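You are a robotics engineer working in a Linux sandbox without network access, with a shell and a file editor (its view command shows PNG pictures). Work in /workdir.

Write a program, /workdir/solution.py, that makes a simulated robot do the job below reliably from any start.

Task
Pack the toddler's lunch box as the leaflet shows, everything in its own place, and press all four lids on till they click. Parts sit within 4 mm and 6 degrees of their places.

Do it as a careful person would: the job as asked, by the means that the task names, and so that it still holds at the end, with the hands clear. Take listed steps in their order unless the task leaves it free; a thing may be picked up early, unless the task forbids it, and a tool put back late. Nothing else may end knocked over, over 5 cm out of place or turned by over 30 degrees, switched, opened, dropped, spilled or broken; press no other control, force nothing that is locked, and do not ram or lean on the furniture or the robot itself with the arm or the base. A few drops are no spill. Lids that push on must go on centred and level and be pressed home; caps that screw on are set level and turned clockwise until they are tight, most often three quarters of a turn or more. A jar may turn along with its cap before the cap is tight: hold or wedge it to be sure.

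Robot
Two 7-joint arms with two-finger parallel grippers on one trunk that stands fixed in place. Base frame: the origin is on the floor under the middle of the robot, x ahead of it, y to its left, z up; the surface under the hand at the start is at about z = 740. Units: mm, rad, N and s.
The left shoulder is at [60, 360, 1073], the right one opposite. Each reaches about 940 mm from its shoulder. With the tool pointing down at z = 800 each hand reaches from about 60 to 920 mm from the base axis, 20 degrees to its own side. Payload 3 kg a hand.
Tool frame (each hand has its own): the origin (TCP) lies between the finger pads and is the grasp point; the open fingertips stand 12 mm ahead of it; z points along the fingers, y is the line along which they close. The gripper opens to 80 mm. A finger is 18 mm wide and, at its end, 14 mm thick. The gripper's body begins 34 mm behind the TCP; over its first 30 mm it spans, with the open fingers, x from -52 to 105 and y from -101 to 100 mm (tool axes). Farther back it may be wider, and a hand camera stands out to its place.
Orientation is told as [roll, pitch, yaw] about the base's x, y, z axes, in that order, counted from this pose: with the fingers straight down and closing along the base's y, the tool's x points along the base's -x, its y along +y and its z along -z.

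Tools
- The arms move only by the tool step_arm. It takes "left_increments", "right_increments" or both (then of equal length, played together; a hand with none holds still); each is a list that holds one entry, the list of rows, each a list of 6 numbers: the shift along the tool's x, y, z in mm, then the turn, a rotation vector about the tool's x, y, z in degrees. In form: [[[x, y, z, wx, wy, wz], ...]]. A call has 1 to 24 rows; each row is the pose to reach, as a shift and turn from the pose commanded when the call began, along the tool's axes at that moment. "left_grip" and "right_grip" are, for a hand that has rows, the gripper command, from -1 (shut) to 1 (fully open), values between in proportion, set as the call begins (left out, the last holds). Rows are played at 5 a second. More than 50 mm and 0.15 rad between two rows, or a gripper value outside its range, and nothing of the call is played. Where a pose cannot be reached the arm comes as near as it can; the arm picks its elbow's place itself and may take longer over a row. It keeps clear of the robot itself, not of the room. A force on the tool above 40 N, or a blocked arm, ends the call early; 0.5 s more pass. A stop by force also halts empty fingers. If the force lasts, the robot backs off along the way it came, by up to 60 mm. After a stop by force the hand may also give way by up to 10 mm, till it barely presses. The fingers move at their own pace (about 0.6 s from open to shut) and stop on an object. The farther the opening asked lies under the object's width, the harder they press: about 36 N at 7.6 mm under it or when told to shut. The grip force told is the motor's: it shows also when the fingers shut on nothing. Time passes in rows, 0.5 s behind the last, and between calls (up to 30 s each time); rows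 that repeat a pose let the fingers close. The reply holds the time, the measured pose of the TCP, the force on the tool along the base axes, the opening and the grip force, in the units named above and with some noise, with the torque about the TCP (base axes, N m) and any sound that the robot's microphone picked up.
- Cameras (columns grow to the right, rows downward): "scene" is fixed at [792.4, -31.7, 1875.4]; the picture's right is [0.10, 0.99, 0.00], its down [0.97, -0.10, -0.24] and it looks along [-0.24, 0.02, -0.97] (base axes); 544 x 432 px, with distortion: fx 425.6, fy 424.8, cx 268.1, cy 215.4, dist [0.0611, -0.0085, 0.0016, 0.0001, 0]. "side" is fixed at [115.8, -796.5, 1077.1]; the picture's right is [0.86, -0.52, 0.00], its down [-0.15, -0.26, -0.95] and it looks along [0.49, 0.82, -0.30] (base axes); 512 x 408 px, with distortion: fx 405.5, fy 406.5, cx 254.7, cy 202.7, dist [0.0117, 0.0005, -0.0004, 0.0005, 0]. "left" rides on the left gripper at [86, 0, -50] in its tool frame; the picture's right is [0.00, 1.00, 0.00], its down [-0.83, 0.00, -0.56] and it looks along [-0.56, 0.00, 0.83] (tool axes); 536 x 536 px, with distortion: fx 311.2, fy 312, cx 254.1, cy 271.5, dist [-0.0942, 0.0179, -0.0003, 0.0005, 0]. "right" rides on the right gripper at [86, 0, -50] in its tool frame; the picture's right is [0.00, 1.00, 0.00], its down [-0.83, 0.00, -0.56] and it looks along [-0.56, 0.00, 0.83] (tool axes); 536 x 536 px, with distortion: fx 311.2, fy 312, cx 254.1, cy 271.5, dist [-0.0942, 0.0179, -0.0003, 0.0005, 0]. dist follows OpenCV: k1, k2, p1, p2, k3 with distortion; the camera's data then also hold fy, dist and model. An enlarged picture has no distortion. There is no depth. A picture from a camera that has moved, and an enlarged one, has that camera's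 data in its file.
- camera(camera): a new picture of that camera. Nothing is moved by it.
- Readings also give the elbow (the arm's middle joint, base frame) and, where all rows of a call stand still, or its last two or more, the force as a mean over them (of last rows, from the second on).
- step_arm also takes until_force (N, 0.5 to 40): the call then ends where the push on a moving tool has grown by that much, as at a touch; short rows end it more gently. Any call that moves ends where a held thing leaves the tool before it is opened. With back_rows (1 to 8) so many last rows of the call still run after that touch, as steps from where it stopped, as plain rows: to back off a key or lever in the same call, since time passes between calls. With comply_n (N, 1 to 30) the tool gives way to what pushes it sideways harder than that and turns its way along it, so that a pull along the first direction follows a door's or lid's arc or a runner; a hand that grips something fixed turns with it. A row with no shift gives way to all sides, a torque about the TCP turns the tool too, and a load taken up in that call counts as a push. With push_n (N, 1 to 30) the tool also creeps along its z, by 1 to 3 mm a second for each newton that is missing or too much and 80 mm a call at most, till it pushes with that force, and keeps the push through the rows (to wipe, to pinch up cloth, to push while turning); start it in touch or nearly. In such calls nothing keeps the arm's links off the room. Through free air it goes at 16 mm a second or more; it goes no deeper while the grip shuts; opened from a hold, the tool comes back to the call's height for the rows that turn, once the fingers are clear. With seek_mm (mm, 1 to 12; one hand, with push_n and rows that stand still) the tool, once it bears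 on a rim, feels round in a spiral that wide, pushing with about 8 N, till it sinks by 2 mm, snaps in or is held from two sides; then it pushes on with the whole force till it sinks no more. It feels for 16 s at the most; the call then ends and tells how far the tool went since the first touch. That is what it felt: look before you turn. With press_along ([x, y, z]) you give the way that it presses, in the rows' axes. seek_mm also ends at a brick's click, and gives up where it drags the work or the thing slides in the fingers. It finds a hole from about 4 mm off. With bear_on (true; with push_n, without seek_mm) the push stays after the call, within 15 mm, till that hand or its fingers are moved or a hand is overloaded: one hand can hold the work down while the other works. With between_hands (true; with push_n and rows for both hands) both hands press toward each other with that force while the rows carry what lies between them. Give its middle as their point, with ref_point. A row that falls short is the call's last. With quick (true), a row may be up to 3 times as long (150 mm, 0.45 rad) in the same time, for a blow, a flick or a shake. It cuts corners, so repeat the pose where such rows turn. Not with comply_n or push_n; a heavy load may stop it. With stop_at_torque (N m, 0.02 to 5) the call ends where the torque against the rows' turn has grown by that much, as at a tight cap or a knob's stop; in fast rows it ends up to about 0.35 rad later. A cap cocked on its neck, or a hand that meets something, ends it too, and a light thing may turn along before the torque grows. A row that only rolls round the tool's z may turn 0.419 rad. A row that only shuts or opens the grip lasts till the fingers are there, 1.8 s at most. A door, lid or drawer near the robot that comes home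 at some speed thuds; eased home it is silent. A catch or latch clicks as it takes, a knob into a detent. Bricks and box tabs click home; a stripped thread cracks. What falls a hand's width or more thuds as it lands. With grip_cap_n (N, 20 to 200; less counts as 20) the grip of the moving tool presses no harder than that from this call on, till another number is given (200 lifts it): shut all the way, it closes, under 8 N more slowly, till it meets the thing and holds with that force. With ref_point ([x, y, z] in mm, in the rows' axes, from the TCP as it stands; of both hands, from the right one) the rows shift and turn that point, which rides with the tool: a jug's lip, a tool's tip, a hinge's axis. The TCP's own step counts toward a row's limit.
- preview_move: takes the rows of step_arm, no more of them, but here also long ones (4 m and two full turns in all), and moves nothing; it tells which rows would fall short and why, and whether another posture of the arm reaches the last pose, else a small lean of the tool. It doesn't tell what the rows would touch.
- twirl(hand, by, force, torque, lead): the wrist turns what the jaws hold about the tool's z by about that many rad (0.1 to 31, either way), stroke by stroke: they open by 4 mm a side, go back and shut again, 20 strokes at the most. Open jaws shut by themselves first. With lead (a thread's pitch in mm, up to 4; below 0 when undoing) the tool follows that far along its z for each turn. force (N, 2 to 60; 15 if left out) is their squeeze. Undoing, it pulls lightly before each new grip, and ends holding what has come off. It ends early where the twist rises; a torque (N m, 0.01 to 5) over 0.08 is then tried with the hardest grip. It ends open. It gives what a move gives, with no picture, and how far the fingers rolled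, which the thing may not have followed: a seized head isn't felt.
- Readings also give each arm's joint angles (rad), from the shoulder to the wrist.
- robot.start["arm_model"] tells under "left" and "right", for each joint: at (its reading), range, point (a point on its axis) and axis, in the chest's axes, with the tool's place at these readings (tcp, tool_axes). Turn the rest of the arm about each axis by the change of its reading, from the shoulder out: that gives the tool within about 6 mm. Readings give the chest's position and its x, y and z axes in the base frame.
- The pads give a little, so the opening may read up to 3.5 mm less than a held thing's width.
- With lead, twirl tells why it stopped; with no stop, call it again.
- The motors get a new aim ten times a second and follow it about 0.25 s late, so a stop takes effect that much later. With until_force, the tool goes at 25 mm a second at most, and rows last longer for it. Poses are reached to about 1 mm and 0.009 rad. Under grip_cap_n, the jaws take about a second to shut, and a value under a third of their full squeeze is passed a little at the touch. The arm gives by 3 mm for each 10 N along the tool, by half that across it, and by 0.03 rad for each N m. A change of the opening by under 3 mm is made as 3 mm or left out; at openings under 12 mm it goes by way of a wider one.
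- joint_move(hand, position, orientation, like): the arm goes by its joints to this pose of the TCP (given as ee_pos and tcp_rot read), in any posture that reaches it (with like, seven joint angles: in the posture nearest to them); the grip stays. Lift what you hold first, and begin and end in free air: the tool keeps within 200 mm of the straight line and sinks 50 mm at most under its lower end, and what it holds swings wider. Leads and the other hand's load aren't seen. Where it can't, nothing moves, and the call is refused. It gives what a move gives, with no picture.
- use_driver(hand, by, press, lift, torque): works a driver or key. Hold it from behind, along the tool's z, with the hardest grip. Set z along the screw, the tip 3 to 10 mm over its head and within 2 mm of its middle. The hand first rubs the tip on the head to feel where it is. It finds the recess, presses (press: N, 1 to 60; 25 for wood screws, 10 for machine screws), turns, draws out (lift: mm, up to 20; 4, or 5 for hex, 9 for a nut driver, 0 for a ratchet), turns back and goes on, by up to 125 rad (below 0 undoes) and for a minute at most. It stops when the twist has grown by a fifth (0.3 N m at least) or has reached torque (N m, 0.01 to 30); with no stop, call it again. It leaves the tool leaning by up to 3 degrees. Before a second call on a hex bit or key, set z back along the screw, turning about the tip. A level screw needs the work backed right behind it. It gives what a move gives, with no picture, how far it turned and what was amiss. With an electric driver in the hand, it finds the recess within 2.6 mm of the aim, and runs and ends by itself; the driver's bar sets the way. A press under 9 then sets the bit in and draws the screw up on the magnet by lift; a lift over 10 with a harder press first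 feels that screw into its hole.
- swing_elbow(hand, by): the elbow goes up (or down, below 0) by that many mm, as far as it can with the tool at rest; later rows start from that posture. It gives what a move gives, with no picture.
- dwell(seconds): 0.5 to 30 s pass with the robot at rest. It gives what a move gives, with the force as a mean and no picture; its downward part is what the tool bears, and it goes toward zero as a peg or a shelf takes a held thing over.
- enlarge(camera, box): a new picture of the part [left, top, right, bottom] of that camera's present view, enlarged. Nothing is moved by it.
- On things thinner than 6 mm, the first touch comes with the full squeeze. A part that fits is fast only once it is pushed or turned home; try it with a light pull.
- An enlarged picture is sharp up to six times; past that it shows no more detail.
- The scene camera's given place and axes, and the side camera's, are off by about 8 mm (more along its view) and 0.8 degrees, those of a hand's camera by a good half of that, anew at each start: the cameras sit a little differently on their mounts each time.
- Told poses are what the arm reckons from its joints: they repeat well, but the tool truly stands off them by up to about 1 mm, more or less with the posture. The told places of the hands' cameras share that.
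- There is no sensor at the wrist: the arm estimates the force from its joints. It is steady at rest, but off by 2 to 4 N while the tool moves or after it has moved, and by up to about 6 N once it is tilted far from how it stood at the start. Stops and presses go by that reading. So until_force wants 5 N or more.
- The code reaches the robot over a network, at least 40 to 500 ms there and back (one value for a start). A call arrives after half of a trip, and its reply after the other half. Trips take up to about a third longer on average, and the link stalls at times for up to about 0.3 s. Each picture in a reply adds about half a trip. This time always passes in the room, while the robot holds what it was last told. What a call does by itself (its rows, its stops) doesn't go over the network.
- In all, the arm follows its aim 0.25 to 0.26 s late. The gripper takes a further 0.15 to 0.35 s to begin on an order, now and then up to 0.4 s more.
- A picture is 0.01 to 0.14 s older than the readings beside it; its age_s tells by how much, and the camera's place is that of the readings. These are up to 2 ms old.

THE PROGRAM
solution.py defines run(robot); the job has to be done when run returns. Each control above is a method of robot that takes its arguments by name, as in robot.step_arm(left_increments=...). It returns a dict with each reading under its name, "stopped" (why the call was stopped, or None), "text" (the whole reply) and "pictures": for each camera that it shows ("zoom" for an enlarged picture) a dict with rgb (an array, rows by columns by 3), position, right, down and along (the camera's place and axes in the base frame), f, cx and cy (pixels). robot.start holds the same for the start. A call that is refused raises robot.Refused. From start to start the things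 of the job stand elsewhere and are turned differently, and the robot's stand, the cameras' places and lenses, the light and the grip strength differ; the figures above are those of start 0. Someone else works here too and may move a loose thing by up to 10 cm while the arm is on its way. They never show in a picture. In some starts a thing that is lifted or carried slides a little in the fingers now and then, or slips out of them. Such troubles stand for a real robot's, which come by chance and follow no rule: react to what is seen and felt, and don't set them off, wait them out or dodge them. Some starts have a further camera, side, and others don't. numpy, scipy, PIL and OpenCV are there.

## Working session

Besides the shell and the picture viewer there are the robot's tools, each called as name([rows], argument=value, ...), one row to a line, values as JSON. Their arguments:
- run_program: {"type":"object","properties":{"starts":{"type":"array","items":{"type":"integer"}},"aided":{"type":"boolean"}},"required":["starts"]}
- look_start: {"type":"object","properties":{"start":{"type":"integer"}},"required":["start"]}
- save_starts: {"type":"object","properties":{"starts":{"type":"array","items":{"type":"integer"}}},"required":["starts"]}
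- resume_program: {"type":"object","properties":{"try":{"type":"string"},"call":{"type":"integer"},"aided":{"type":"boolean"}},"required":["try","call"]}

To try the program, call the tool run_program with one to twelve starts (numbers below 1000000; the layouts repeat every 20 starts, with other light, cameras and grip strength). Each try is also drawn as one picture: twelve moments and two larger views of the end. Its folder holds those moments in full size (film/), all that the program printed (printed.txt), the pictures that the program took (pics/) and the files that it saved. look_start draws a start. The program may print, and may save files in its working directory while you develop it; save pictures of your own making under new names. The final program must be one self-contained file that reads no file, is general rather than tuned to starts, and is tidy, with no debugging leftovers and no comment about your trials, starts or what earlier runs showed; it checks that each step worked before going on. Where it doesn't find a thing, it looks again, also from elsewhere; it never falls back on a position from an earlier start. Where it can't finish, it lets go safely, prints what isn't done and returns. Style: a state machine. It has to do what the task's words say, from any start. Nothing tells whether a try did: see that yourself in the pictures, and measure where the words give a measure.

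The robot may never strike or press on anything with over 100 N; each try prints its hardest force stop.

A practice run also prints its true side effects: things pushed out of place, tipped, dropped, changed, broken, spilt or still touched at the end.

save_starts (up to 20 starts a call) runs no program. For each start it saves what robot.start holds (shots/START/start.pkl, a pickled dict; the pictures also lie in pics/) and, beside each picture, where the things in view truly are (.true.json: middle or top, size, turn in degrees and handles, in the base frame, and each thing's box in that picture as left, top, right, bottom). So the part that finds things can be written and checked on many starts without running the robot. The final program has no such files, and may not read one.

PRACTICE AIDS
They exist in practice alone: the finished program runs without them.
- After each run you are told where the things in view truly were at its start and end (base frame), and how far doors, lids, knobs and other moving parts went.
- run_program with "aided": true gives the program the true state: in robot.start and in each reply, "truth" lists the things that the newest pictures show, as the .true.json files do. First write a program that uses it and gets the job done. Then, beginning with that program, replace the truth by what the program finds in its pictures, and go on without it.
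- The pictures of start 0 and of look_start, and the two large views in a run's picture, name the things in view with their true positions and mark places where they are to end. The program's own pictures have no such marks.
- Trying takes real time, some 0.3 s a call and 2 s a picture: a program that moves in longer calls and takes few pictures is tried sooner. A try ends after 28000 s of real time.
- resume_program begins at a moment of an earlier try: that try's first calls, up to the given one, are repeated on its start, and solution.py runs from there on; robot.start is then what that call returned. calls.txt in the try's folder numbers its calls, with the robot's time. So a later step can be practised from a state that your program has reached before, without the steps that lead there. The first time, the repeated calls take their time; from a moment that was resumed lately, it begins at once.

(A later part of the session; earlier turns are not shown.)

```bash
cd /workdir; ls; ls -d runs/* tries/* 2>/dev/null | tail; python rep.py 060 | head -150
```

```text
a.png
a1.py
a2.py
a3.py
a4.py
a5.py
a6.py
a7.py
a8.py
b.png
b1.py
b2.py
bak
board.png
build.sh
c.png
case_162.pkl
case_167.pkl
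col.py
collect.py
cover.png
cut.pkl
cut2.pkl
data.py
dbg.py
dbg.txt
devlib.py
divcases.pkl
e1.py
e10.py
e11.py
e12.py
e13.py
e2.py
e3.py
e4.py
e5.py
e6.py
e7.py
e8.py
e9.py
ed.py
ev.py
ev2.py
ev3.py
ev4.py
geo.py
gs.py
hk1.txt
hk2.txt
hk3.txt
hk_div.txt
hk_food.txt
hook.txt
hook_dent.txt
inhand.pkl
lay.pkl
lay20.pkl
leaf.png
leaf.py
leafref.png
lg.py
m.py
mc1.pkl
mc2.pkl
meas.py
meas2.py
mo.py
p1.py
p2.py
p3.py
p4.py
p5.py
p6.py
pc.py
pics
rep.py
runs
sh.py
shots
shp.py
shp2.py
solution.py
src
st.py
start0
t1.py
t10.py
t2.py
t3.py
t4.py
t5.py
t6.py
t7.py
t8.py
t9.py
tr.py
u1.py
u2.py
u3.py
u4.py
u5.py
u6.py
u7.py
u8.py
u9.py
v1.py
v2.py
v3.py
v4.py
v5.py
v6.py
v7.py
v8.py
v9.py
vt.py
w1.py
w10.py
w11.py
w12.py
w2.py
w3.py
w4.py
w5.py
w6.py
w7.py
w8.py
w9.py
world20.pkl
world21.pkl
world22.pkl
world23.pkl
world24.pkl
world25.pkl
world26.pkl
world27.pkl
world28.pkl
world29.pkl
world31.pkl
world34.pkl
world38.pkl
x1.py
x2.py
x2_0.txt
x2_1.txt
x3.py
x4.py
x5.py
x6.py
x6a.txt
x6b.txt
x7.py
y1.py
y2.py
y3.py
y4.py
y5.py
y6.py
y6a.txt
y6b.txt
y7.py
z1.py
z2.py
z3.py
z4.pkl
z4.py
z5.py
z6.py
z7.py
runs/059_start244
runs/059_start245
runs/059_start246
runs/059_start247
runs/059_start248
runs/059_start249
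runs/060_start251
runs/060_start255
runs/060_start256
runs/060_start257
== 060_start251 ['END #476 t965 cpu61']
  pot lid: off[2.  0.7 0. ] TRUE-err[-3.5 -0.5  1.1] y0.0 t0/0
  muffin: emulated drop at [-7.7  1.1 12. ]
  SEEK [(array([592.7, -76. , 764.7]), 's0.75', True, 'err[ 0.7 -0.   0.7] y0.0 t0/0')] check
  muffin: off[-7.8  0.7  0. ] TRUE-err[ 6.5 -1.5  0.7] y0.0 t0/0
  NUDGE check
  muffin: off[-5.3 -0.4  0. ] TRUE-err[4.5 0.5 0.7] y0.0 t0/0
  muffin: off[-3.7 -0.7  0. ] TRUE-err[2.5 0.5 0.7] y0.0 t0/0
  NUDGE check
  rice cake: emulated drop at [ 4.2  5.2 12. ]
  SEEK [(array([490.8, 188.7, 756.2]), 's0.89', False, 'err[-1.2 -0.3  0.2] y0.0 t22/22'), (array([ 602.1, -140.4,  752. ]), 's0.70', True, 'err[-0.9  0.6  0. ] y0.0 t0/0
  rice cake: off[4.  5.4 0. ] TRUE-err[-4.5 -5.5  0. ] y0.0 t0/0
  NUDGE check
  sandwich: emulated drop at [ 1.6 10.5 12. ]
  SEEK [(array([482.9, 308.4, 757.9]), 's0.79', False, 'err[-1.1 -0.6  0.9] y-0.1 t10/10')] find
  sandwich: it does not go down into its place
  Not done: sandwich, rice cake, sandwich
== 060_start255 ['END #522 t1007 cpu71']
  pot lid: off[3.5 1.5 0. ] TRUE-
  NUDGE check
  muffin: emulated drop at [ 2.3  3.5 12. ]
  SEEK [(array([ 556.5, -106.4,  764.7]), 's0.84', True, 'err[-1.5  0.6  0.7] y0.0 t0/0')] check
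  muffin: off[4.9 4.2 0. ] TRUE-err[-5.  -4.3  0.7] y0.0 t0/0
  NUDGE check
  rice cake: emulated drop at [-0.3  9.9 12. ]
  SEEK [(array([532.8, 244.4, 758. ]), 's0.86', False, 'err[-1.2 -1.6 -0. ] y0.0 t0/0'), (array([ 554.2, -173.5,  752. ]), 's0.77', True, 'err[ 0.2 -0.5  0. ] y0.0 t0/0')
  rice cake: off[-0.5  7.2  0. ] TRUE-err[ 1.4 -7.3  0. ] y0.0 t0/0
  NUDGE check
  sandwich: emulated drop at [-0.3  4.6 12. ]
  SEEK [(array([581.8, 371.5, 758.1]), 's0.92', False, 'err[-1.2 -0.5  1.1] y0.6 t16/15'), (array([ 565.2, -188.6,  770.8]), 's0.56', True, 'err[  13.2 -151.6   15.8] y0.
  sandwich: off[ 2.8 -1.6  0. ] TRUE-err[-1.4 -5.3  0. ] y0.0 t0/0
  sandwich: it has not gone down into its place
  NUDGE seek_dropped
  SEEK [(array([ 565.2, -188.6,  770.8]), 's0.56', True, 'err[  14.2 -147.6   -6.2] y-0.3 t1/0'), (array([549.8, -43. , 776.2]), 's0.88', True, 'err[-1.2 -2.  -0.8] y-0.1
== 060_start256 ['END #562 t1176 cpu68']
  NUDGE check
  muffin: emulated drop at [-0.9  7.3 12. ]
  SEEK [(array([595.7,  26.7, 764.7]), 's0.74', True, 'err[ 1.7 -0.3  0.7] y0.0 t0/0')] check
  muffin: off[-2.8  8.   0. ] TRUE-err[ 3.  -8.3  0.7] y0.0 t0/0
  NUDGE check
  muffin: off[-1.   2.8  0. ] TRUE-err[ 1.  -3.3  0.7] y0.0 t0/0
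  rice cake: emulated drop at [ 1.  -6.5 12. ]
  SEEK [(array([436.2, 282.7, 747.9]), 's0.77', False, 'err[-0.8  0.7 -0.1] y0.0 t0/0'), (array([602.1, -56.5, 752. ]), 's0.00', True, 'err[0.1 1.5 0. ] y0.0 t0/0')] chec
  rice cake: off[ 3.7 -6.6  0. ] TRUE-err[-2.6  7.7  0. ] y0.0 t0/0
  NUDGE check
  sandwich: emulated drop at [-3.9  6.8 12. ]
  sandwich: it did not come up with the hand
  SEEK [(array([579.9, 397.8, 761.2]), 's0.66', False, 'err[-1.1  0.8  0.2] y0.1 t0/0'), (array([586.8,  96. , 793.7]), 's0.46', True, 'err[-3.2 17.  24.7] y-11.5 t23/90'
  sandwich: off[ 7.1 -4.4  0. ] TRUE-err[  4.6   8.7 -14. ] y6.0 t0/90
  NUDGE check
  sandwich: off[ 5.2 -3.6  0. ] TRUE-err[  4.6   8.7 -14. ] y6.0 t0/90
== 060_start257 ['END #447 t830 cpu58']
  orange pot: it is not under the hand
  muffin: emulated drop at [-4.9 10.9 12. ]
  SEEK [(array([541.1, -26.9, 764.7]), 's0.76', True, 'err[ 3.1 -0.9  0.7] y0.0 t0/0')] check
  muffin: off[-7.2  8.6  0. ] TRUE-err[ 7.5 -8.5  0.7] y0.0 t0/0
  NUDGE check
  muffin: off[-1.7  3.   0. ] TRUE-err[ 1.5 -2.5  0.7] y0.0 t0/0
  rice cake: emulated drop at [-3.8 -7.2 12. ]
  SEEK [(array([459.1, 139.9, 753.9]), 's0.93', False, 'err[ 0.1 -1.1 -0.1] y0.0 t16/16'), (array([ 542.9, -111.3,  752. ]), 's0.79', True, 'err[ 1.9 -0.3  0. ] y0.0 t0/0
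  rice cake: off[-3.  -6.9  0. ] TRUE-err[4.5 7.5 0. ] y0.0 t0/0
  NUDGE check
  sandwich: emulated drop at [-5.4 -5.1 12. ]
  SEEK [(array([475.5, 404.9, 758. ]), 's0.83', False, 'err[-0.5 -1.1  0. ] y-0.9 t15/12'), (array([544.2,  29.6, 755. ]), 's0.00', True, 'err[ 1.2 -0.4  0. ] y-0.7 t0/0'
  sandwich: off[-1.5 -4.1  0. ] TRUE-err[2.5 4.5 0. ] y-7.0 t0/0
  NUDGE check
  rice cake: emulated drop at [-2.7 -7.4 12. ]
  SEEK [(array([ 543.6, -103.7,  752. ]), 's0.79', True, 'err[-0.4 -0.7 -0. ] y0.0 t0/0'), (array([ 544.2, -112. ,  768. ]), 's0.82', True, 'err[ 0.2 -1.   0. ] y0.0 t0/0
```

```bash
cd /workdir; wc -l src/*; cat src/g_packer.py
```

```text
   251 src/a_core.py
   159 src/b_shapes.py
   369 src/c_vision.py
   157 src/d_search.py
   487 src/e_plan.py
   244 src/f_bench.py
   468 src/g_packer.py
  2135 total


# ----------------------------------------------------------------------------- the job

@dataclass
class Step:
    kind: Kind
    place: np.ndarray       # in the box's frame


NEAR, FAR, CELLS = -51.5, 15.5, (-54.5, 14.5, 83.5)
STEPS = [
    Step(LONG_DIVIDER, level(-18, 14.5, FLOOR, QUARTER)),
    Step(SHORT_DIVIDER, level(-18, -20, FLOOR)), Step(SHORT_DIVIDER, level(-18, 49, FLOOR)),
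    *(Step(pot, level(FAR, cell, FLOOR)) for pot, cell in zip(POTS, CELLS)),
    *(Step(POT_LID, level(FAR, cell, 36.5)) for cell in CELLS),
    Step(MUFFIN, level(NEAR, CELLS[1], FLOOR)),
    Step(RICE_CAKE, level(NEAR, CELLS[0], FLOOR)), Step(SANDWICH, level(NEAR, CELLS[2], FLOOR)),
    Step(RICE_CAKE, level(NEAR, CELLS[0], FLOOR + 16)), Step(SANDWICH, level(NEAR, CELLS[2], FLOOR + 22)),
    Step(FORK, level(66.5, -58.75, FLOOR, -QUARTER)), Step(SPOON, level(66.5, 58.75, FLOOR, -QUARTER)),
    Step(ICE_PACK, level(-18, -103, FLOOR)),
    Step(COVER, level(0, 0, 47, QUARTER)),
]


class Packer:
    """The state machine. Each state is a method that returns the next state, or raises a Fault."""

    MOST_FAULTS, MOST_STATES, MOST_DRAGS = 10, 150, 4      # in one step

    def __init__(self, robot):
        self.robot, self.bench = robot, Bench(robot)
        self.todo, self.flaws = list(STEPS), []
        self.plan = None
        self.taken = self.in_hand = None    # the held part's frame in the tool frame, at first and at present
        self.last_seen = None               # the middle of a part that has to be looked for
        self.ill_seated = False             # whether that part has to be lifted and set anew
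        self.box_drawn = False
        self.faults = self.states = self.drags = 0

    def run(self):
        state = self.find_box
        while state:
            self.states += 1
            if self.faults > self.MOST_FAULTS or self.states > self.MOST_STATES:
                state = self.finish
            try:
                state = state()
            except Exception as fault:      # a Fault, a refused call, or a fit that broke down
                print(f"{self.kind.name}: {fault}")
                self.faults += 1
                state = self.recover

    @property
    def kind(self):
        return self.todo[0].kind

    @property
    def candidates(self):
        """The loose parts that would do for the present step."""
        return [thing for thing in self.bench.loose if thing.kind is self.kind]

    @property
    def arm(self):
        return self.plan.arm

    @property
    def load(self):
        return apply(self.in_hand, skin(self.kind))

    @property
    def place(self):
        """Where the present step's part belongs."""
        return self.bench.box.frame @ self.todo[0].place

    @property
    def pot(self):
        """The pot that is nearest to the present step's place."""
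        return min((thing for thing in self.bench.packed if thing.kind in POTS), key=lambda pot: gap(pot.frame, self.place))

    @property
    def goal(self):
        """Where the part is set down: in its place, but a pot's lid where the pot really stands."""
        if self.kind is POT_LID:
            return level(*self.pot.frame[:2, 3], self.place[2, 3])
        return self.place

    # ---- getting to know the table

    def find_box(self):
        bench, views = self.bench, []
        for x, y, arm in product((520, 380, 680), (120, 380), bench.arms):
            views += bench.tour(arm, [tool((x, y * arm.side, 1080), 0)])
            found = search(BOX, views)
            if found and found[0].trust > 0.3:
                bench.box = found[0]
                return self.survey
        raise Fault("the box is not to be seen")

    def survey(self):
        """Calibrates each hand's camera on the box, and finds all the things."""
        bench, views = self.bench, []
        for arm in bench.arms:
            over_box = [tool((*bench.box.middle[:2], z), yaw * arm.side * DEG) @ pose((25, 0, 0))
                        for yaw, z in ((60, 1000), (-20, 960), (-105, 1000))]
            own = bench.tour(arm, bench.stations(arm) + over_box)
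            bench.calibrate(arm, own, own[-3:])
            views += own
        bench.loose = discover(bench.missing(), views, bench.things)
        bench.ground = cv2.convexHull(np.vstack([thing.footprint for thing in bench.things]))
        if any(bench.missing().values()):
            bench.sweep(40)
        return self.find

    def find(self):
        if not self.todo:
            return self.finish
        self.plan = None
        if not self.candidates:
            self.bench.sweep((0, -50, 50)[self.faults % 3])
        return self.choose

    def choose(self):
        bench = self.bench
        plans = [Planner(bench.arms, bench.things, thing, self.goal).best() if not thing.overturned
                 else passing(bench.arms, bench.things, thing, self.goal) if self.kind in DIVIDERS
                 else righting(bench.arms, bench.things, thing) for thing in self.candidates]
        self.plan = min(filter(None, plans), key=lambda plan: plan.cost, default=None)
        return self.approach if self.plan and self.plan.pick.cost < 25 else self.make_room

    def make_room(self):
        """Draws the box aside, once in the job at most, if it is what makes a part hard to take."""
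        bench = self.bench
        for thing in () if self.box_drawn else self.candidates:
            way = giving_way(bench.arms, bench.things, thing)
            if way:
                self.plan, self.box_drawn = None, bench.drag(way, 0)
                if self.box_drawn:
                    bench.move_box(way.goal)
                bench.keep_track(bench.look_down(way.arm, bench.box))
                return self.choose
        return self.approach if self.plan else self.draw_clear

    def draw_clear(self):
        """Drags a part from where it is too far or too hemmed in to be taken, a little more firmly each time."""
        bench = self.bench
        self.drags += 1
        for thing in self.candidates:
            way = self.drags <= self.MOST_DRAGS and clearing(bench.arms, bench.things, thing, bench.ground)
            if way and bench.relocate(thing, [bench.look_down(way.arm, thing)]):
                way = clearing(bench.arms, bench.things, thing, bench.ground)
                if way and bench.drag(way, self.drags):
                    thing.frame = way.goal
                    bench.relocate(thing, [bench.look_down(way.arm, thing)])
                    return self.choose
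            bench.loose.remove(thing)
        self.drags = 0
        raise Fault("there is none that a hand can take")

    # ---- taking a part

    def approach(self):
        bench, plan, arm = self.bench, self.plan, self.arm
        height = max(80, 0.7 * self.kind.size[0])
        try:
            bench.travel(arm, arm.within_reach(shifted(plan.pick.tool, UP * height)), plan.pick.opening)
        except Fault:
            arm.handicap += 30
            raise
        views = [bench.look(arm)]
        if not bench.relocate(plan.thing, views):
            if plan.thing.overturned:
                return self.take_again("it no longer lies as it did")
            views += bench.tour(arm, [shifted(plan.pick.tool, UP * 200)])
            if not bench.relocate(plan.thing, views):
                return self.take_again("it is no longer where it was")
        bench.review(plan.thing, views[0])
        return self.close_in if plan.adapt_pick(Terrain(bench.things)) else self.choose

    def close_in(self):
        """A last look, with the fingertips just above the part."""
        bench, plan, arm, thing = self.bench, self.plan, self.arm, self.plan.thing
        terrain = Terrain(bench.things)
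        height = max(clear_height(plan.pick.tool, opening, None, terrain) for opening in (0, plan.pick.opening))
        hover = raised_to(plan.pick.tool, height)
        if arm.move(arm.within_reach(raised_to(hover, max(arm.pose[2, 3], height))), hover, step=25,
                    opening=plan.pick.opening):
            arm.handicap += 30
            raise Fault("the hand does not get to it")
        prior = close_to(thing.frame, thing.kind.middle, (0.7, 0.7, 0.3, 0.003, 0.003, 0.02))
        found = fit(thing.kind, thing.frame, [bench.look(arm)], prior, (4, 2.5, 1.5), bench.screens(thing))
        if found.score < 0.3:
            raise Fault("it is not under the hand")
        thing.frame = found.frame
        return self.grasp if plan.adapt_pick(Terrain(bench.things)) else self.choose

    def grasp(self):
        plan, arm, hold = self.plan, self.arm, self.plan.hold
        arm.move(raised_to(plan.pick.tool, arm.pose[2, 3]), opening=plan.pick.opening)
        arm.move(plan.pick.tool, step=5, until_force=7)
        if np.linalg.norm(arm.pose[:3, 3] - plan.pick.tool[:3, 3]) > 3:
            raise Fault("the fingers met something on their way down")
        if hold.thin:
            arm.move(shifted(plan.pick.tool, -UP * 4.5), step=1, until_force=5)
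        offset = apply(inverse(arm.pose), plan.pick.tool[:3, 3] - UP * plan.pick.fall) * (1, 0, 1)
        if hold.soft:
            arm.grip(hold.width + 1)
        arm.grip(hold.squeeze, settle=hold.soft)
        if not (hold.soft or arm.holds()) or arm.opening > 1.1 * hold.width + 1.5:
            raise Fault("the jaws did not get hold of it")
        self.taken = self.in_hand = pose(offset) @ inverse(plan.grasp)
        self.drags = 0
        self.bench.loose.remove(plan.thing)
        return self.carry

    # ---- bringing it to its place

    def holding(self):
        """Whether the part is in the jaws: as they feel, or, for soft food that hardly presses back, as it looks."""
        bench, arm, soft = self.bench, self.arm, self.plan.hold.soft
        return arm.holds(soft) or soft and bench.load_in_hand(
            arm, self.kind, arm.pose @ self.taken, bench.look(arm)).score > (0.7 if self.kind is RICE_CAKE else 0.55)

    def carry(self):
        bench, arm = self.bench, self.arm
        bench.rise(arm, self.load)
        if not self.holding():
            raise Fault("it did not come up with the hand")
        if self.kind is POT_LID and self.faults and self.plan.spot is None:     # its pot may have been shifted
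            bench.go(arm, shifted(self.plan.place.tool, UP * 120), load=self.load)
            bench.measure(self.pot, [bench.look(arm)])
        bench.go(arm, shifted(self.plan.place.tool, UP * 12), load=self.load)
        if not self.holding():
            raise Fault("it slipped out of the fingers")
        return self.aim

    def aim(self):
        """Measures the part in the hand and the box beneath it."""
        bench, plan, arm = self.bench, self.plan, self.arm
        view = bench.look(arm)
        held = bench.load_in_hand(arm, self.kind, arm.pose @ self.taken, view)
        if held.score < 0.25 and plan.spot is None:
            raise Fault("it is not to be seen in the hand")
        self.in_hand = inverse(arm.pose) @ held.frame if held.score > 0.25 else self.taken
        if plan.onward:
            return self.hand_over
        if (self.kind in (RICE_CAKE, SANDWICH) and plan.spot is None and self.faults < 2
                and angle_between(self.in_hand, self.taken) > 8 * DEG):     # askew, it would shift the piece beneath
            self.faults += 1
            plan.set_aside(inverse(self.in_hand), bench.things, bench.arms)
            return self.carry
        if plan.spot is not None:
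            goals = [(shifted(plan.place.tool, -UP * plan.place.fall) @ inverse(plan.grasp), 0.0)]
        else:
            if self.kind is not COVER and not bench.follow_box(view, [held]):
                bench.go(arm, arm.within_reach(raised_to(arm.pose, 1000)), load=self.load)
                bench.seek_box(bench.look(arm))
            goals = equals(self.kind, self.goal)
        place = best_place(arm, self.kind, goals, inverse(self.in_hand), Terrain(bench.things), plan.place.tool)
        if place.cost == np.inf and plan.spot is None:
            raise Fault("its place is out of reach")
        if place.cost == np.inf:
            return self.lower
        plan.grasp, plan.place = inverse(self.in_hand), place
        if gap(place.tool, arm.pose) > 12 or angle_between(place.tool, arm.pose) > 12 * DEG or arm.pose[2, 3] > 990:
            return self.carry
        return self.lower

    def hand_over(self):
        """The other hand takes the part by its faces, and the first one draws back."""
        bench, giver, onward = self.bench, self.arm, self.plan.onward
        taker, grip = onward.arm, giver.pose @ self.in_hand @ onward.grasp
        bench.go(taker, grip @ ASIDE, 56)
        if not taker.move(grip @ BACK, grip, step=8, until_force=8):
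            taker.grip(0)
        taken = taker.holds()
        leaving = giver if taken else taker
        if taken:
            self.plan, self.taken, self.in_hand = onward, inverse(onward.grasp), inverse(onward.grasp)
        leaving.grip(56)
        leaving.move(leaving.pose @ BACK, leaving.pose @ ASIDE, step=12)
        bench.park(leaving)
        if not taken:
            raise Fault("the other hand did not get hold of it")
        return self.carry

    def lower(self):
        arm, place, hold = self.arm, self.plan.place, self.plan.hold
        arm.clicked = False
        for _ in range(2):
            arm.move(raised_to(place.tool, arm.pose[2, 3]))
        beyond = -1.0 * (place.fall < 1) if hold.soft else 3.0 * (place.fall < 0.5)
        if self.holding() and not arm.move(shifted(place.tool, UP * 5), step=5, until_force=8):
            arm.move(shifted(place.tool, -UP * beyond), step=2, until_force=8)
        if not self.holding():
            raise Fault("it slipped out of the fingers")
        slack = 3.5 if self.kind not in DIVIDERS else 22 if self.plan.spot is None else 8
        if arm.pose[2, 3] > place.tool[2, 3] + slack and (self.plan.spot is None or self.faults < 4):
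            raise Fault("it does not go down into its place")
        return self.press_cover if self.kind is COVER and self.plan.spot is None else self.release

    def release(self):
        bench, plan, arm, thing = self.bench, self.plan, self.arm, self.plan.thing
        left = Thing(self.kind, shifted(arm.pose, -UP * plan.place.fall) @ self.in_hand)
        righted = self.kind in CUTLERY and thing.overturned and not left.overturned
        arm.grip(plan.place.opening + 14 * left.overturned)
        self.in_hand, thing.perched = None, plan.spot is None
        thing.frame = self.goal if plan.spot is None else left.straightened
        (bench.packed if plan.spot is None else bench.loose).append(thing)
        arm.move(shifted(arm.pose, UP * 45), step=12)
        if righted and self.faults < 4:
            bench.side_up(arm, thing)
            self.faults += thing.overturned
        return self.placed() if plan.spot is None else self.find

    def placed(self):
        """The state that follows once the part has come to its place."""
        return self.press_lid if self.kind is POT_LID else self.press_divider if self.kind in DIVIDERS else self.check

    # ---- pressing home and checking

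    def touch_top(self, aside=0.0):
        """Sets the shut fingertips on the middle of the part; returns how much too high its top stands."""
        arm = self.arm
        top = tool(apply(self.goal, (0, aside, self.kind.size[2] + FINGERTIP)), yaw_of(arm.pose @ DOWN))
        self.bench.go(arm, shifted(top, UP * 12), 0)
        arm.move(shifted(top, UP * 12), step=8, until_force=8)
        arm.move(shifted(top, -UP * 6), step=2, until_force=6)
        return arm.pose[2, 3] - top[2, 3]

    def press_divider(self):
        excess = self.touch_top(aside=6)
        self.bench.rise(self.arm)
        return self.check if excess < 2.5 else self.take_again("it stands too high")

    def press_lid(self):
        arm = self.arm
        if self.touch_top() < 6:
            arm.call([STILL] * 10, push_n=28)
            if not arm.clicked:
                arm.call([STILL] * 14, push_n=30)
        self.bench.rise(arm)
        return self.check if arm.clicked else self.take_again("it did not click")

    def press_cover(self):
        arm = self.arm
        for _ in range(2):
            arm.call([STILL] * 14, push_n=30)
            if arm.clicked:
                arm.move(shifted(arm.pose, UP * 9), step=3)
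                return self.release
        raise Fault("it did not click")

    def take_again(self, reason):
        """The state that follows when the part does not sit as it should."""
        print(f"{self.kind.name}: {reason}")
        self.faults += 1
        (self.bench.packed if self.plan.thing in self.bench.packed else self.bench.loose).remove(self.plan.thing)
        self.last_seen, self.ill_seated = self.plan.thing.middle, self.kind in (POT_LID, *DIVIDERS)
        return self.seek_dropped

    def check(self):
        """Measures from above whether the part sits in its place."""
        bench, arm, thing = self.bench, self.arm, self.plan.thing
        view = bench.look_down(arm, thing)
        if self.kind is not COVER:
            bench.keep_track(view)
        if bench.measure(thing, [view]) < 0.75 and bench.measure(
                thing, [view, bench.look_down(arm, thing, QUARTER)]) < CREDIBLE:
            return self.take_again("it is not to be seen in its place")
        place = nearest_equal(self.kind, self.place, thing.frame)
        shift, angle = gap(place, thing.frame), angle_between(place, thing.frame)
        aside = abs(apply(inverse(place), thing.frame[:3, 3])[1])
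        if self.kind in DIVIDERS and (aside > 3.5 or shift > 6 or angle > 4 * DEG):
            return self.take_again("it is not in its slots")
        if self.kind not in (COVER, *DIVIDERS) and (shift > 2.2 + 0.2 * self.drags or angle > 4.2 * DEG):
            if self.drags < self.MOST_DRAGS:
                return self.nudge
            if shift > 4 or angle > 6 * DEG:
                self.flaws.append(f"{self.kind.name} ({shift:.0f} mm, {angle / DEG:.0f} degrees off)")
        return self.next_step

    def nudge(self):
        """Drags the part to its place, a little more firmly each time."""
        bench, thing = self.bench, self.plan.thing
        place = nearest_equal(self.kind, self.place, thing.frame)
        terrain = Terrain([other for other in bench.things if other is not thing])
        self.drags += 1
        for arm in sorted(bench.arms, key=lambda arm: arm is not self.arm):
            way = best_drag(arm, thing, place, terrain)
            if way:
                if bench.drag(way, self.drags - 1):
                    break
                return self.take_again("it has not gone down into its place")
        return self.check

    def next_step(self):
        self.todo.pop(0)
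        self.faults = self.states = self.drags = 0
        for arm in self.bench.arms:
            arm.handicap = 0.0
        return self.find

    # ---- when something went wrong, and at the end

    def recover(self):
        bench = self.bench
        if not bench.loose and not bench.packed and not self.plan:
            return self.survey if bench.box and self.faults % 2 else self.find_box
        if not self.plan:
            return self.find
        arm = self.arm
        if self.in_hand is None:
            arm.grip(max(self.plan.pick.opening, arm.opening))
            bench.rise(arm)
            return self.placed() if self.plan.thing in bench.packed else self.find
        if not self.holding():
            self.last_seen, self.ill_seated = apply(arm.pose @ self.in_hand, self.kind.middle), False
            self.in_hand = None
            bench.rise(arm)
            return self.seek_dropped
        if self.faults % 3 == 0 or self.kind in (COVER, *DIVIDERS) and gap(arm.pose, self.place) < 70:
            self.plan.set_aside(inverse(self.in_hand), bench.things, bench.arms)
        return self.carry

    def seek_dropped(self):
        """Looks for a part that has left the fingers, first where it did so, then where it was taken."""
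        bench, plan, arm = self.bench, self.plan, self.arm
        found = Thing(self.kind, self.goal, perched=True)
        if not (self.kind in CUTLERY and gap(pose(self.last_seen), self.goal) < 25
                and bench.measure(found, [bench.look_down(arm, found)]) > CREDIBLE):
            found = bench.seek_dropped(arm, self.kind, self.last_seen, self.goal)
        if not found and gap(pose(self.last_seen), plan.thing.frame) > 80:
            found = bench.seek_dropped(arm, self.kind, plan.thing.middle, self.goal)
        if not found:
            return self.find
        if self.kind in CUTLERY and not covers(bench.box.footprint, found.middle):
            bench.side_up(arm, found)
        place = nearest_equal(self.kind, self.goal, found.frame)
        if (self.ill_seated or self.kind is COVER or np.linalg.norm(place[:3, 3] - found.frame[:3, 3]) > 12
                or angle_between(place, found.frame) > 25 * DEG):
            bench.loose.append(found)
            return self.find
        plan.thing, found.frame = found, level(*found.frame[:2, 3], place[2, 3], yaw_of(found.frame))
        bench.packed.append(found)
        return self.placed()

    def finish(self):
        """Puts down what is still held, clears the hands, and says how the job stands."""
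        bench = self.bench
        if self.in_hand is not None:
            with suppress(Fault, self.robot.Refused):
                self.plan.set_aside(inverse(self.in_hand), bench.things, bench.arms)
                self.carry()
            with suppress(self.robot.Refused):
                arm = self.arm
                arm.move(raised_to(arm.pose, TABLE + FINGERTIP), step=5, until_force=6)
                arm.grip(self.plan.hold.release)
                bench.rise(arm)
        for arm in bench.arms:
            with suppress(Fault, self.robot.Refused):
                bench.park(arm)
        left = self.flaws + [step.kind.name for step in self.todo]
        print("Not done: " + ", ".join(left) if left else "The lunch box is packed and shut.")


def run(robot):
    Packer(robot).run()
```

```bash
cd /workdir; cat src/f_bench.py; for s in 251 255 256 257; do echo "== $s"; cat runs/060_start$s/printed.txt | cut -c1-260 | tail -45; done
```

```text
# ----------------------------------------------------------------------------- the bench

def around(point, radius):
    return np.clip(point[:2] + np.array([[-radius], [radius]]), *WORK_AREA)


def on_table(frame):
    return level(*frame[:2, 3], TABLE, yaw_of(frame))


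class Bench:
    """What is known of the things on the table, and the means to look at them and to move over them."""

    def __init__(self, robot):
        self.robot, self.readings = robot, dict(robot.start)
        self.arms = [Arm(robot, name, self.readings) for name in ("left", "right")]
        self.box, self.loose, self.packed = None, [], []
        self.ground = None      # the outline round where the things stood at first: that much is surely table

    @property
    def things(self):
        return ([self.box] if self.box else []) + self.loose + self.packed

    def missing(self):
        """How many things of each kind are not accounted for."""
        return {kind: kind.count - sum(thing.kind is kind for thing in self.things) for kind in KINDS}

    def screens(self, thing):
        return [other for other in self.things if other is not thing and other.kind not in (BOARD, LEAFLET)
                and gap(other.frame, thing.frame) < 150 + other.kind.size[0] / 2]

    def go(self, arm, goal, opening=None, load=None):
        """Takes a hand and the points of its load to the goal, or above it, well over all that may stand about."""
        widest = max(arm.opening, opening or 0)
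        stop = arm.move(*route(arm, goal, widest, load, Terrain(self.things, RIM)), opening=opening)
        if stop:
            raise Fault(f"the {arm.name} hand was stopped on its way: {stop}")

    def rise(self, arm, load=None):
        """Lifts a hand straight up till it and its load are over all that may stand about."""
        height = clear_height(arm.pose, arm.opening, load, Terrain(self.things, RIM))
        if height > arm.pose[2, 3]:
            arm.move(raised_to(arm.pose, height), step=12)

    def park(self, arm):
        """Takes a hand home; by its joints if the arm is wound too far for a straight way."""
        try:
            if np.linalg.norm(arm.pose[:3, 3] - arm.home[:3, 3]) > 20:
                self.go(arm, arm.home, 80)
        except Fault:
            if arm.wound < 0.9:
                raise
        if arm.wound > 0.45:
            arm.unwind()

    def travel(self, arm, goal, opening):
        """As go for an empty hand, once the other arm is out of the way."""
        self.park(self.arms[arm is self.arms[0]])
        if arm.wound > 0.9:
            self.park(arm)
        self.go(arm, goal, opening)

    def look(self, arm):
        reply = self.robot.camera(camera=arm.name)
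        self.readings.update(reply)
        return View(reply["pictures"][arm.name], arm.pose, arm.opening, arm.mount, arm.balance)

    def tour(self, arm, stations):
        """Views from each of these tool poses."""
        views = []
        for station in stations:
            self.travel(arm, arm.within_reach(station), 80)
            views.append(self.look(arm))
        return views

    def look_down(self, arm, thing, swivel=0.0):
        """A view of a thing from close above, with the hand swivelled by so much from how it stands."""
        yaw = yaw_of(arm.pose @ DOWN) - np.copysign(swivel, arm.twist(arm.pose))
        return self.tour(arm, [tool((*thing.middle[:2], 950), yaw) @ pose((-35, 0, 0))])[0]

    def drag(self, way, firmness):
        """Draws a thing along with the fingertips on its top; returns False if its top stands too high."""
        arm, bite = way.arm, UP * (way.bite + 0.5 * min(firmness, 3))
        self.travel(arm, shifted(way.start, UP * 12), way.opening)
        too_high = (arm.move(shifted(way.start, UP * 12), step=8, until_force=8)
                    or arm.move(shifted(way.start, UP * 3), step=4, until_force=5))
        if not too_high:
            arm.move(shifted(way.start, -bite), shifted(way.end, -bite), step=way.pace)
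        self.rise(arm)
        return not too_high

    def stations(self, arm, shift=0.0):
        """Tool poses from which an arm's camera covers its half of the table."""
        x = self.box.middle[0] + shift
        return [tool((max(x + dx, 310), y * arm.side, 1080), 0) for dx, y in ((-190, 420), (60, 420), (60, 140), (-190, 140))]

    def sweep(self, shift):
        """Looks over the whole table again for what is missing."""
        views = [view for arm in self.arms for view in self.tour(arm, self.stations(arm, shift))]
        self.loose += discover(self.missing(), views, self.things)

    def circle(self, arm, point):
        """Views of a point from three sides."""
        yaw = arm.bearing(point) - arm.side * 45 * DEG
        return self.tour(arm, [tool((*point[:2], 960), yaw + arm.side * extra * DEG) for extra in (80, 0, -80)])

    def calibrate(self, arm, views, close_views):
        """Finds the colour cast and the true pose of an arm's camera, and with them the box."""
        arm.balance = table_colour(views)
        for view in views:
            view.rebalance(arm.balance)
        for start in [self.box] + search(BOX, close_views, area=around(self.box.middle, 280)):
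            mount, found = calibrate(views, on_table(start.frame))
            if found.score > 0.75:
                arm.mount, self.box.frame = mount, facing(found.frame, close_views)
                return
        raise Fault("the box is not to be made out")

    def move_box(self, frame):
        change, self.box.frame = frame @ inverse(self.box.frame), frame
        for thing in self.packed:
            thing.frame = change @ thing.frame

    def follow_box(self, view, screens=()):
        """Fits the box near where it was; returns whether the view bears it out."""
        prior = close_to(self.box.frame, np.zeros(3), (1, 1, 0.3, 0.001, 0.001, 0.01))
        found = fit(BOX, self.box.frame, [view], prior, (3, 2, 1.5), screens)
        if found.score < 0.6:
            farther = fit(BOX, self.box.frame, [view], prior, (8, 6, 4, 2.5, 1.5), screens)
            found = farther if farther.score > found.score + 0.08 else found
        if found.score > 0.4:
            self.move_box(on_table(found.frame))
        return found.score > 0.4

    def keep_track(self, view):
        if not self.follow_box(view):
            self.seek_box(view)

    def seek_box(self, view):
        """Finds the box after it has been moved."""
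        found = search(BOX, [view], area=around(self.box.middle, 280))
        if not found or found[0].trust < CREDIBLE:
            raise Fault("the box is not to be seen")
        yaw = yaw_of(self.box.frame)
        self.move_box(level(*found[0].frame[:2, 3], TABLE, yaw + wrap(yaw_of(found[0].frame) - yaw, np.pi)))

    def measure(self, thing, views):
        """Fits a thing that sits level in the box; returns how well the views bear it out."""
        prior, screens = close_to(thing.frame, thing.kind.middle, (5, 5, 0.5, 0.005, 0.005, 0.1)), self.screens(thing)
        if thing.kind in (SANDWICH, RICE_CAKE, *CUTLERY):
            views = [view.brightened() for view in views]
            found = fit(crown(thing.kind), thing.frame, views, prior, (8, 5, 4, 3.5), screens)
        else:
            found = fit(thing.kind, thing.frame, views, prior, (8, 5, 3, 2, 1.5), screens)
        if found.score > CREDIBLE:
            thing.frame = raised_to(found.frame, thing.frame[2, 3])
        return found.score

    def relocate(self, thing, views):
        """Finds a loose thing where it was or, failing that, nearby; returns whether it did."""
        others = [other for other in self.things if other is not thing]
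        supports = [other for other in others if other.kind in SUPPORTS]
        reaches = (6, 4, 2.5, 1.5)
        if thing.perched:
            found = fit(thing.kind, thing.frame, views, resting(thing.kind, thing.frame), reaches, self.screens(thing))
        else:
            found = settle(thing.kind, thing.straightened, views, supports, self.screens(thing), reaches)
        if angle_between(thing.frame, thing.straightened) > 3 * DEG:
            prior = resting(thing.kind, thing.frame, 2.0, 0.1)
            leaning = fit(thing.kind, thing.frame, views, prior, reaches, self.screens(thing))
            found = leaning if leaning.score > found.score + 0.03 else found
        if found.score < 0.55 and not thing.overturned:
            nearby = discover({thing.kind: 1}, views, others, around(thing.middle, 120 + thing.kind.size[0] / 2))
            found = max([found] + nearby, key=lambda candidate: candidate.trust)
        if found.score > 0.4:
            thing.frame = found.frame
        return found.score > 0.4

    def seek_dropped(self, arm, kind, point, place):
        """The thing of this kind that has landed near a point on its way to a place, or None."""
        views, area = self.circle(arm, point), around(point, 110 + kind.size[0] / 2)
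        if covers(self.box.footprint, point, 40):
            self.follow_box(views[1])
        found = tumbled(kind, views, self.things, area)
        plain = discover({kind: 1}, views, self.things, area)
        if kind in DIVIDERS and found.overturned:
            found.frame = notched(found, views)
            plain = [settle(kind, found.straightened, views, [thing for thing in self.loose if thing.kind in SUPPORTS])]
        if plain and plain[0].score > found.score - 0.06:
            found = plain[0]
        if found.score < 0.5 and HOLDS[kind].soft and gap(pose(point), place) < 100:    # shaded there, food hardly stands out
            shaded = Thing(kind, place, perched=True)
            if self.measure(shaded, views) > 0.5:
                return shaded
        return found if found.score > CREDIBLE else None

    def peer(self, arm, thing, heading):
        """An enlarged view of a thing, slanting down on it from the side that lies this way."""
        stations = [tool((*thing.middle[:2], 850), heading + np.pi + extra * DEG) @ pose((45, 0, 0)) for extra in (0, 25, -25)]
        self.travel(arm, arm.within_reach(next(filter(arm.reaches, stations), stations[0])), 80)
        view = self.look(arm)
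        pixels = view.project(apply(thing.frame, thing.kind.points))[0]
        box = np.clip([pixels.min(0) - 20, pixels.max(0) + 20], 0, view.limit)
        reply = self.robot.enlarge(camera=arm.name, box=[int(edge) for edge in box.ravel()])
        return View(reply["pictures"]["zoom"], arm.pose, arm.opening, arm.mount, arm.balance)

    def side_up(self, arm, thing):
        """Finds which way up a piece of cutlery lies; from above, its back looks much like its face."""
        along, screens = np.arctan2(thing.frame[1, 0], thing.frame[0, 0]), self.screens(thing)
        views = [self.peer(arm, thing, along + side) for side in (QUARTER, -QUARTER)]
        starts = [rolled(thing.frame, thing.kind, k * QUARTER) for k in range(4)]
        fits = [fit(thing.kind, start, views, resting(thing.kind, start, 3, 0.05), (6, 4, 2.5, 1.5, 1, 0.7), screens)
                for start in starts]
        best = max(fits, key=lambda found: found.score + snugness(found, views, screens) - 0.03 * found.overturned)
        if best.score > CREDIBLE:
            thing.frame = best.frame

    def review(self, thing, view):
        """Notices neighbours of a thing that are no longer where they were."""
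        for other in self.screens(thing):
            if other in self.loose and other.kind not in SUPPORTS:
                found = fit(other.kind, other.frame, [view], resting(other.kind, other.frame), (4, 2), self.screens(other))
                if found.seen > 50 and found.score < 0.25:
                    self.relocate(other, [view])

    def load_in_hand(self, arm, kind, frame, view):
        """Fits a thing that was taken in this frame; it may since have slid down or swung between the pads."""
        shape = gripped(kind, arm.opening)
        pads, jaws = apply(inverse(frame), view.tool[:3, 3]), view.tool[:3, 1]
        ahead = unit(np.cross(jaws, UP))
        axes = np.c_[ahead, jaws, np.cross(ahead, jaws)]
        roll = 0.03 if HOLDS[kind].soft or kind is ICE_PACK else 0.003
        best = fit(shape, frame, [view], close_to(frame, pads, (1, 1, 0.4, roll, 0.005, 0.003), axes), (4, 2.5, 1.5))
        to_beat = best.score + (0.2 if kind is RICE_CAKE else 0.12)
        for slide, swing in ((3, 0), (8, 0), (4, 14), (4, -14), (4, 30), (4, -30)):
            if to_beat < (1 if slide < 4 else 0.7):
                start = moved(frame, np.r_[-slide * axes[:, 2], swing * DEG * jaws], pads)
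                prior = close_to(start, pads, (1, 1, 3, max(roll, 0.01), 0.08, 0.01), axes)
                found = fit(shape, start, [view], prior, (10, 7, 4, 2.5, 1.5))
                if found.score > to_beat:
                    best, to_beat = found, found.score + 0.05
        return best
== 251
== 255
== 256
== 257
```

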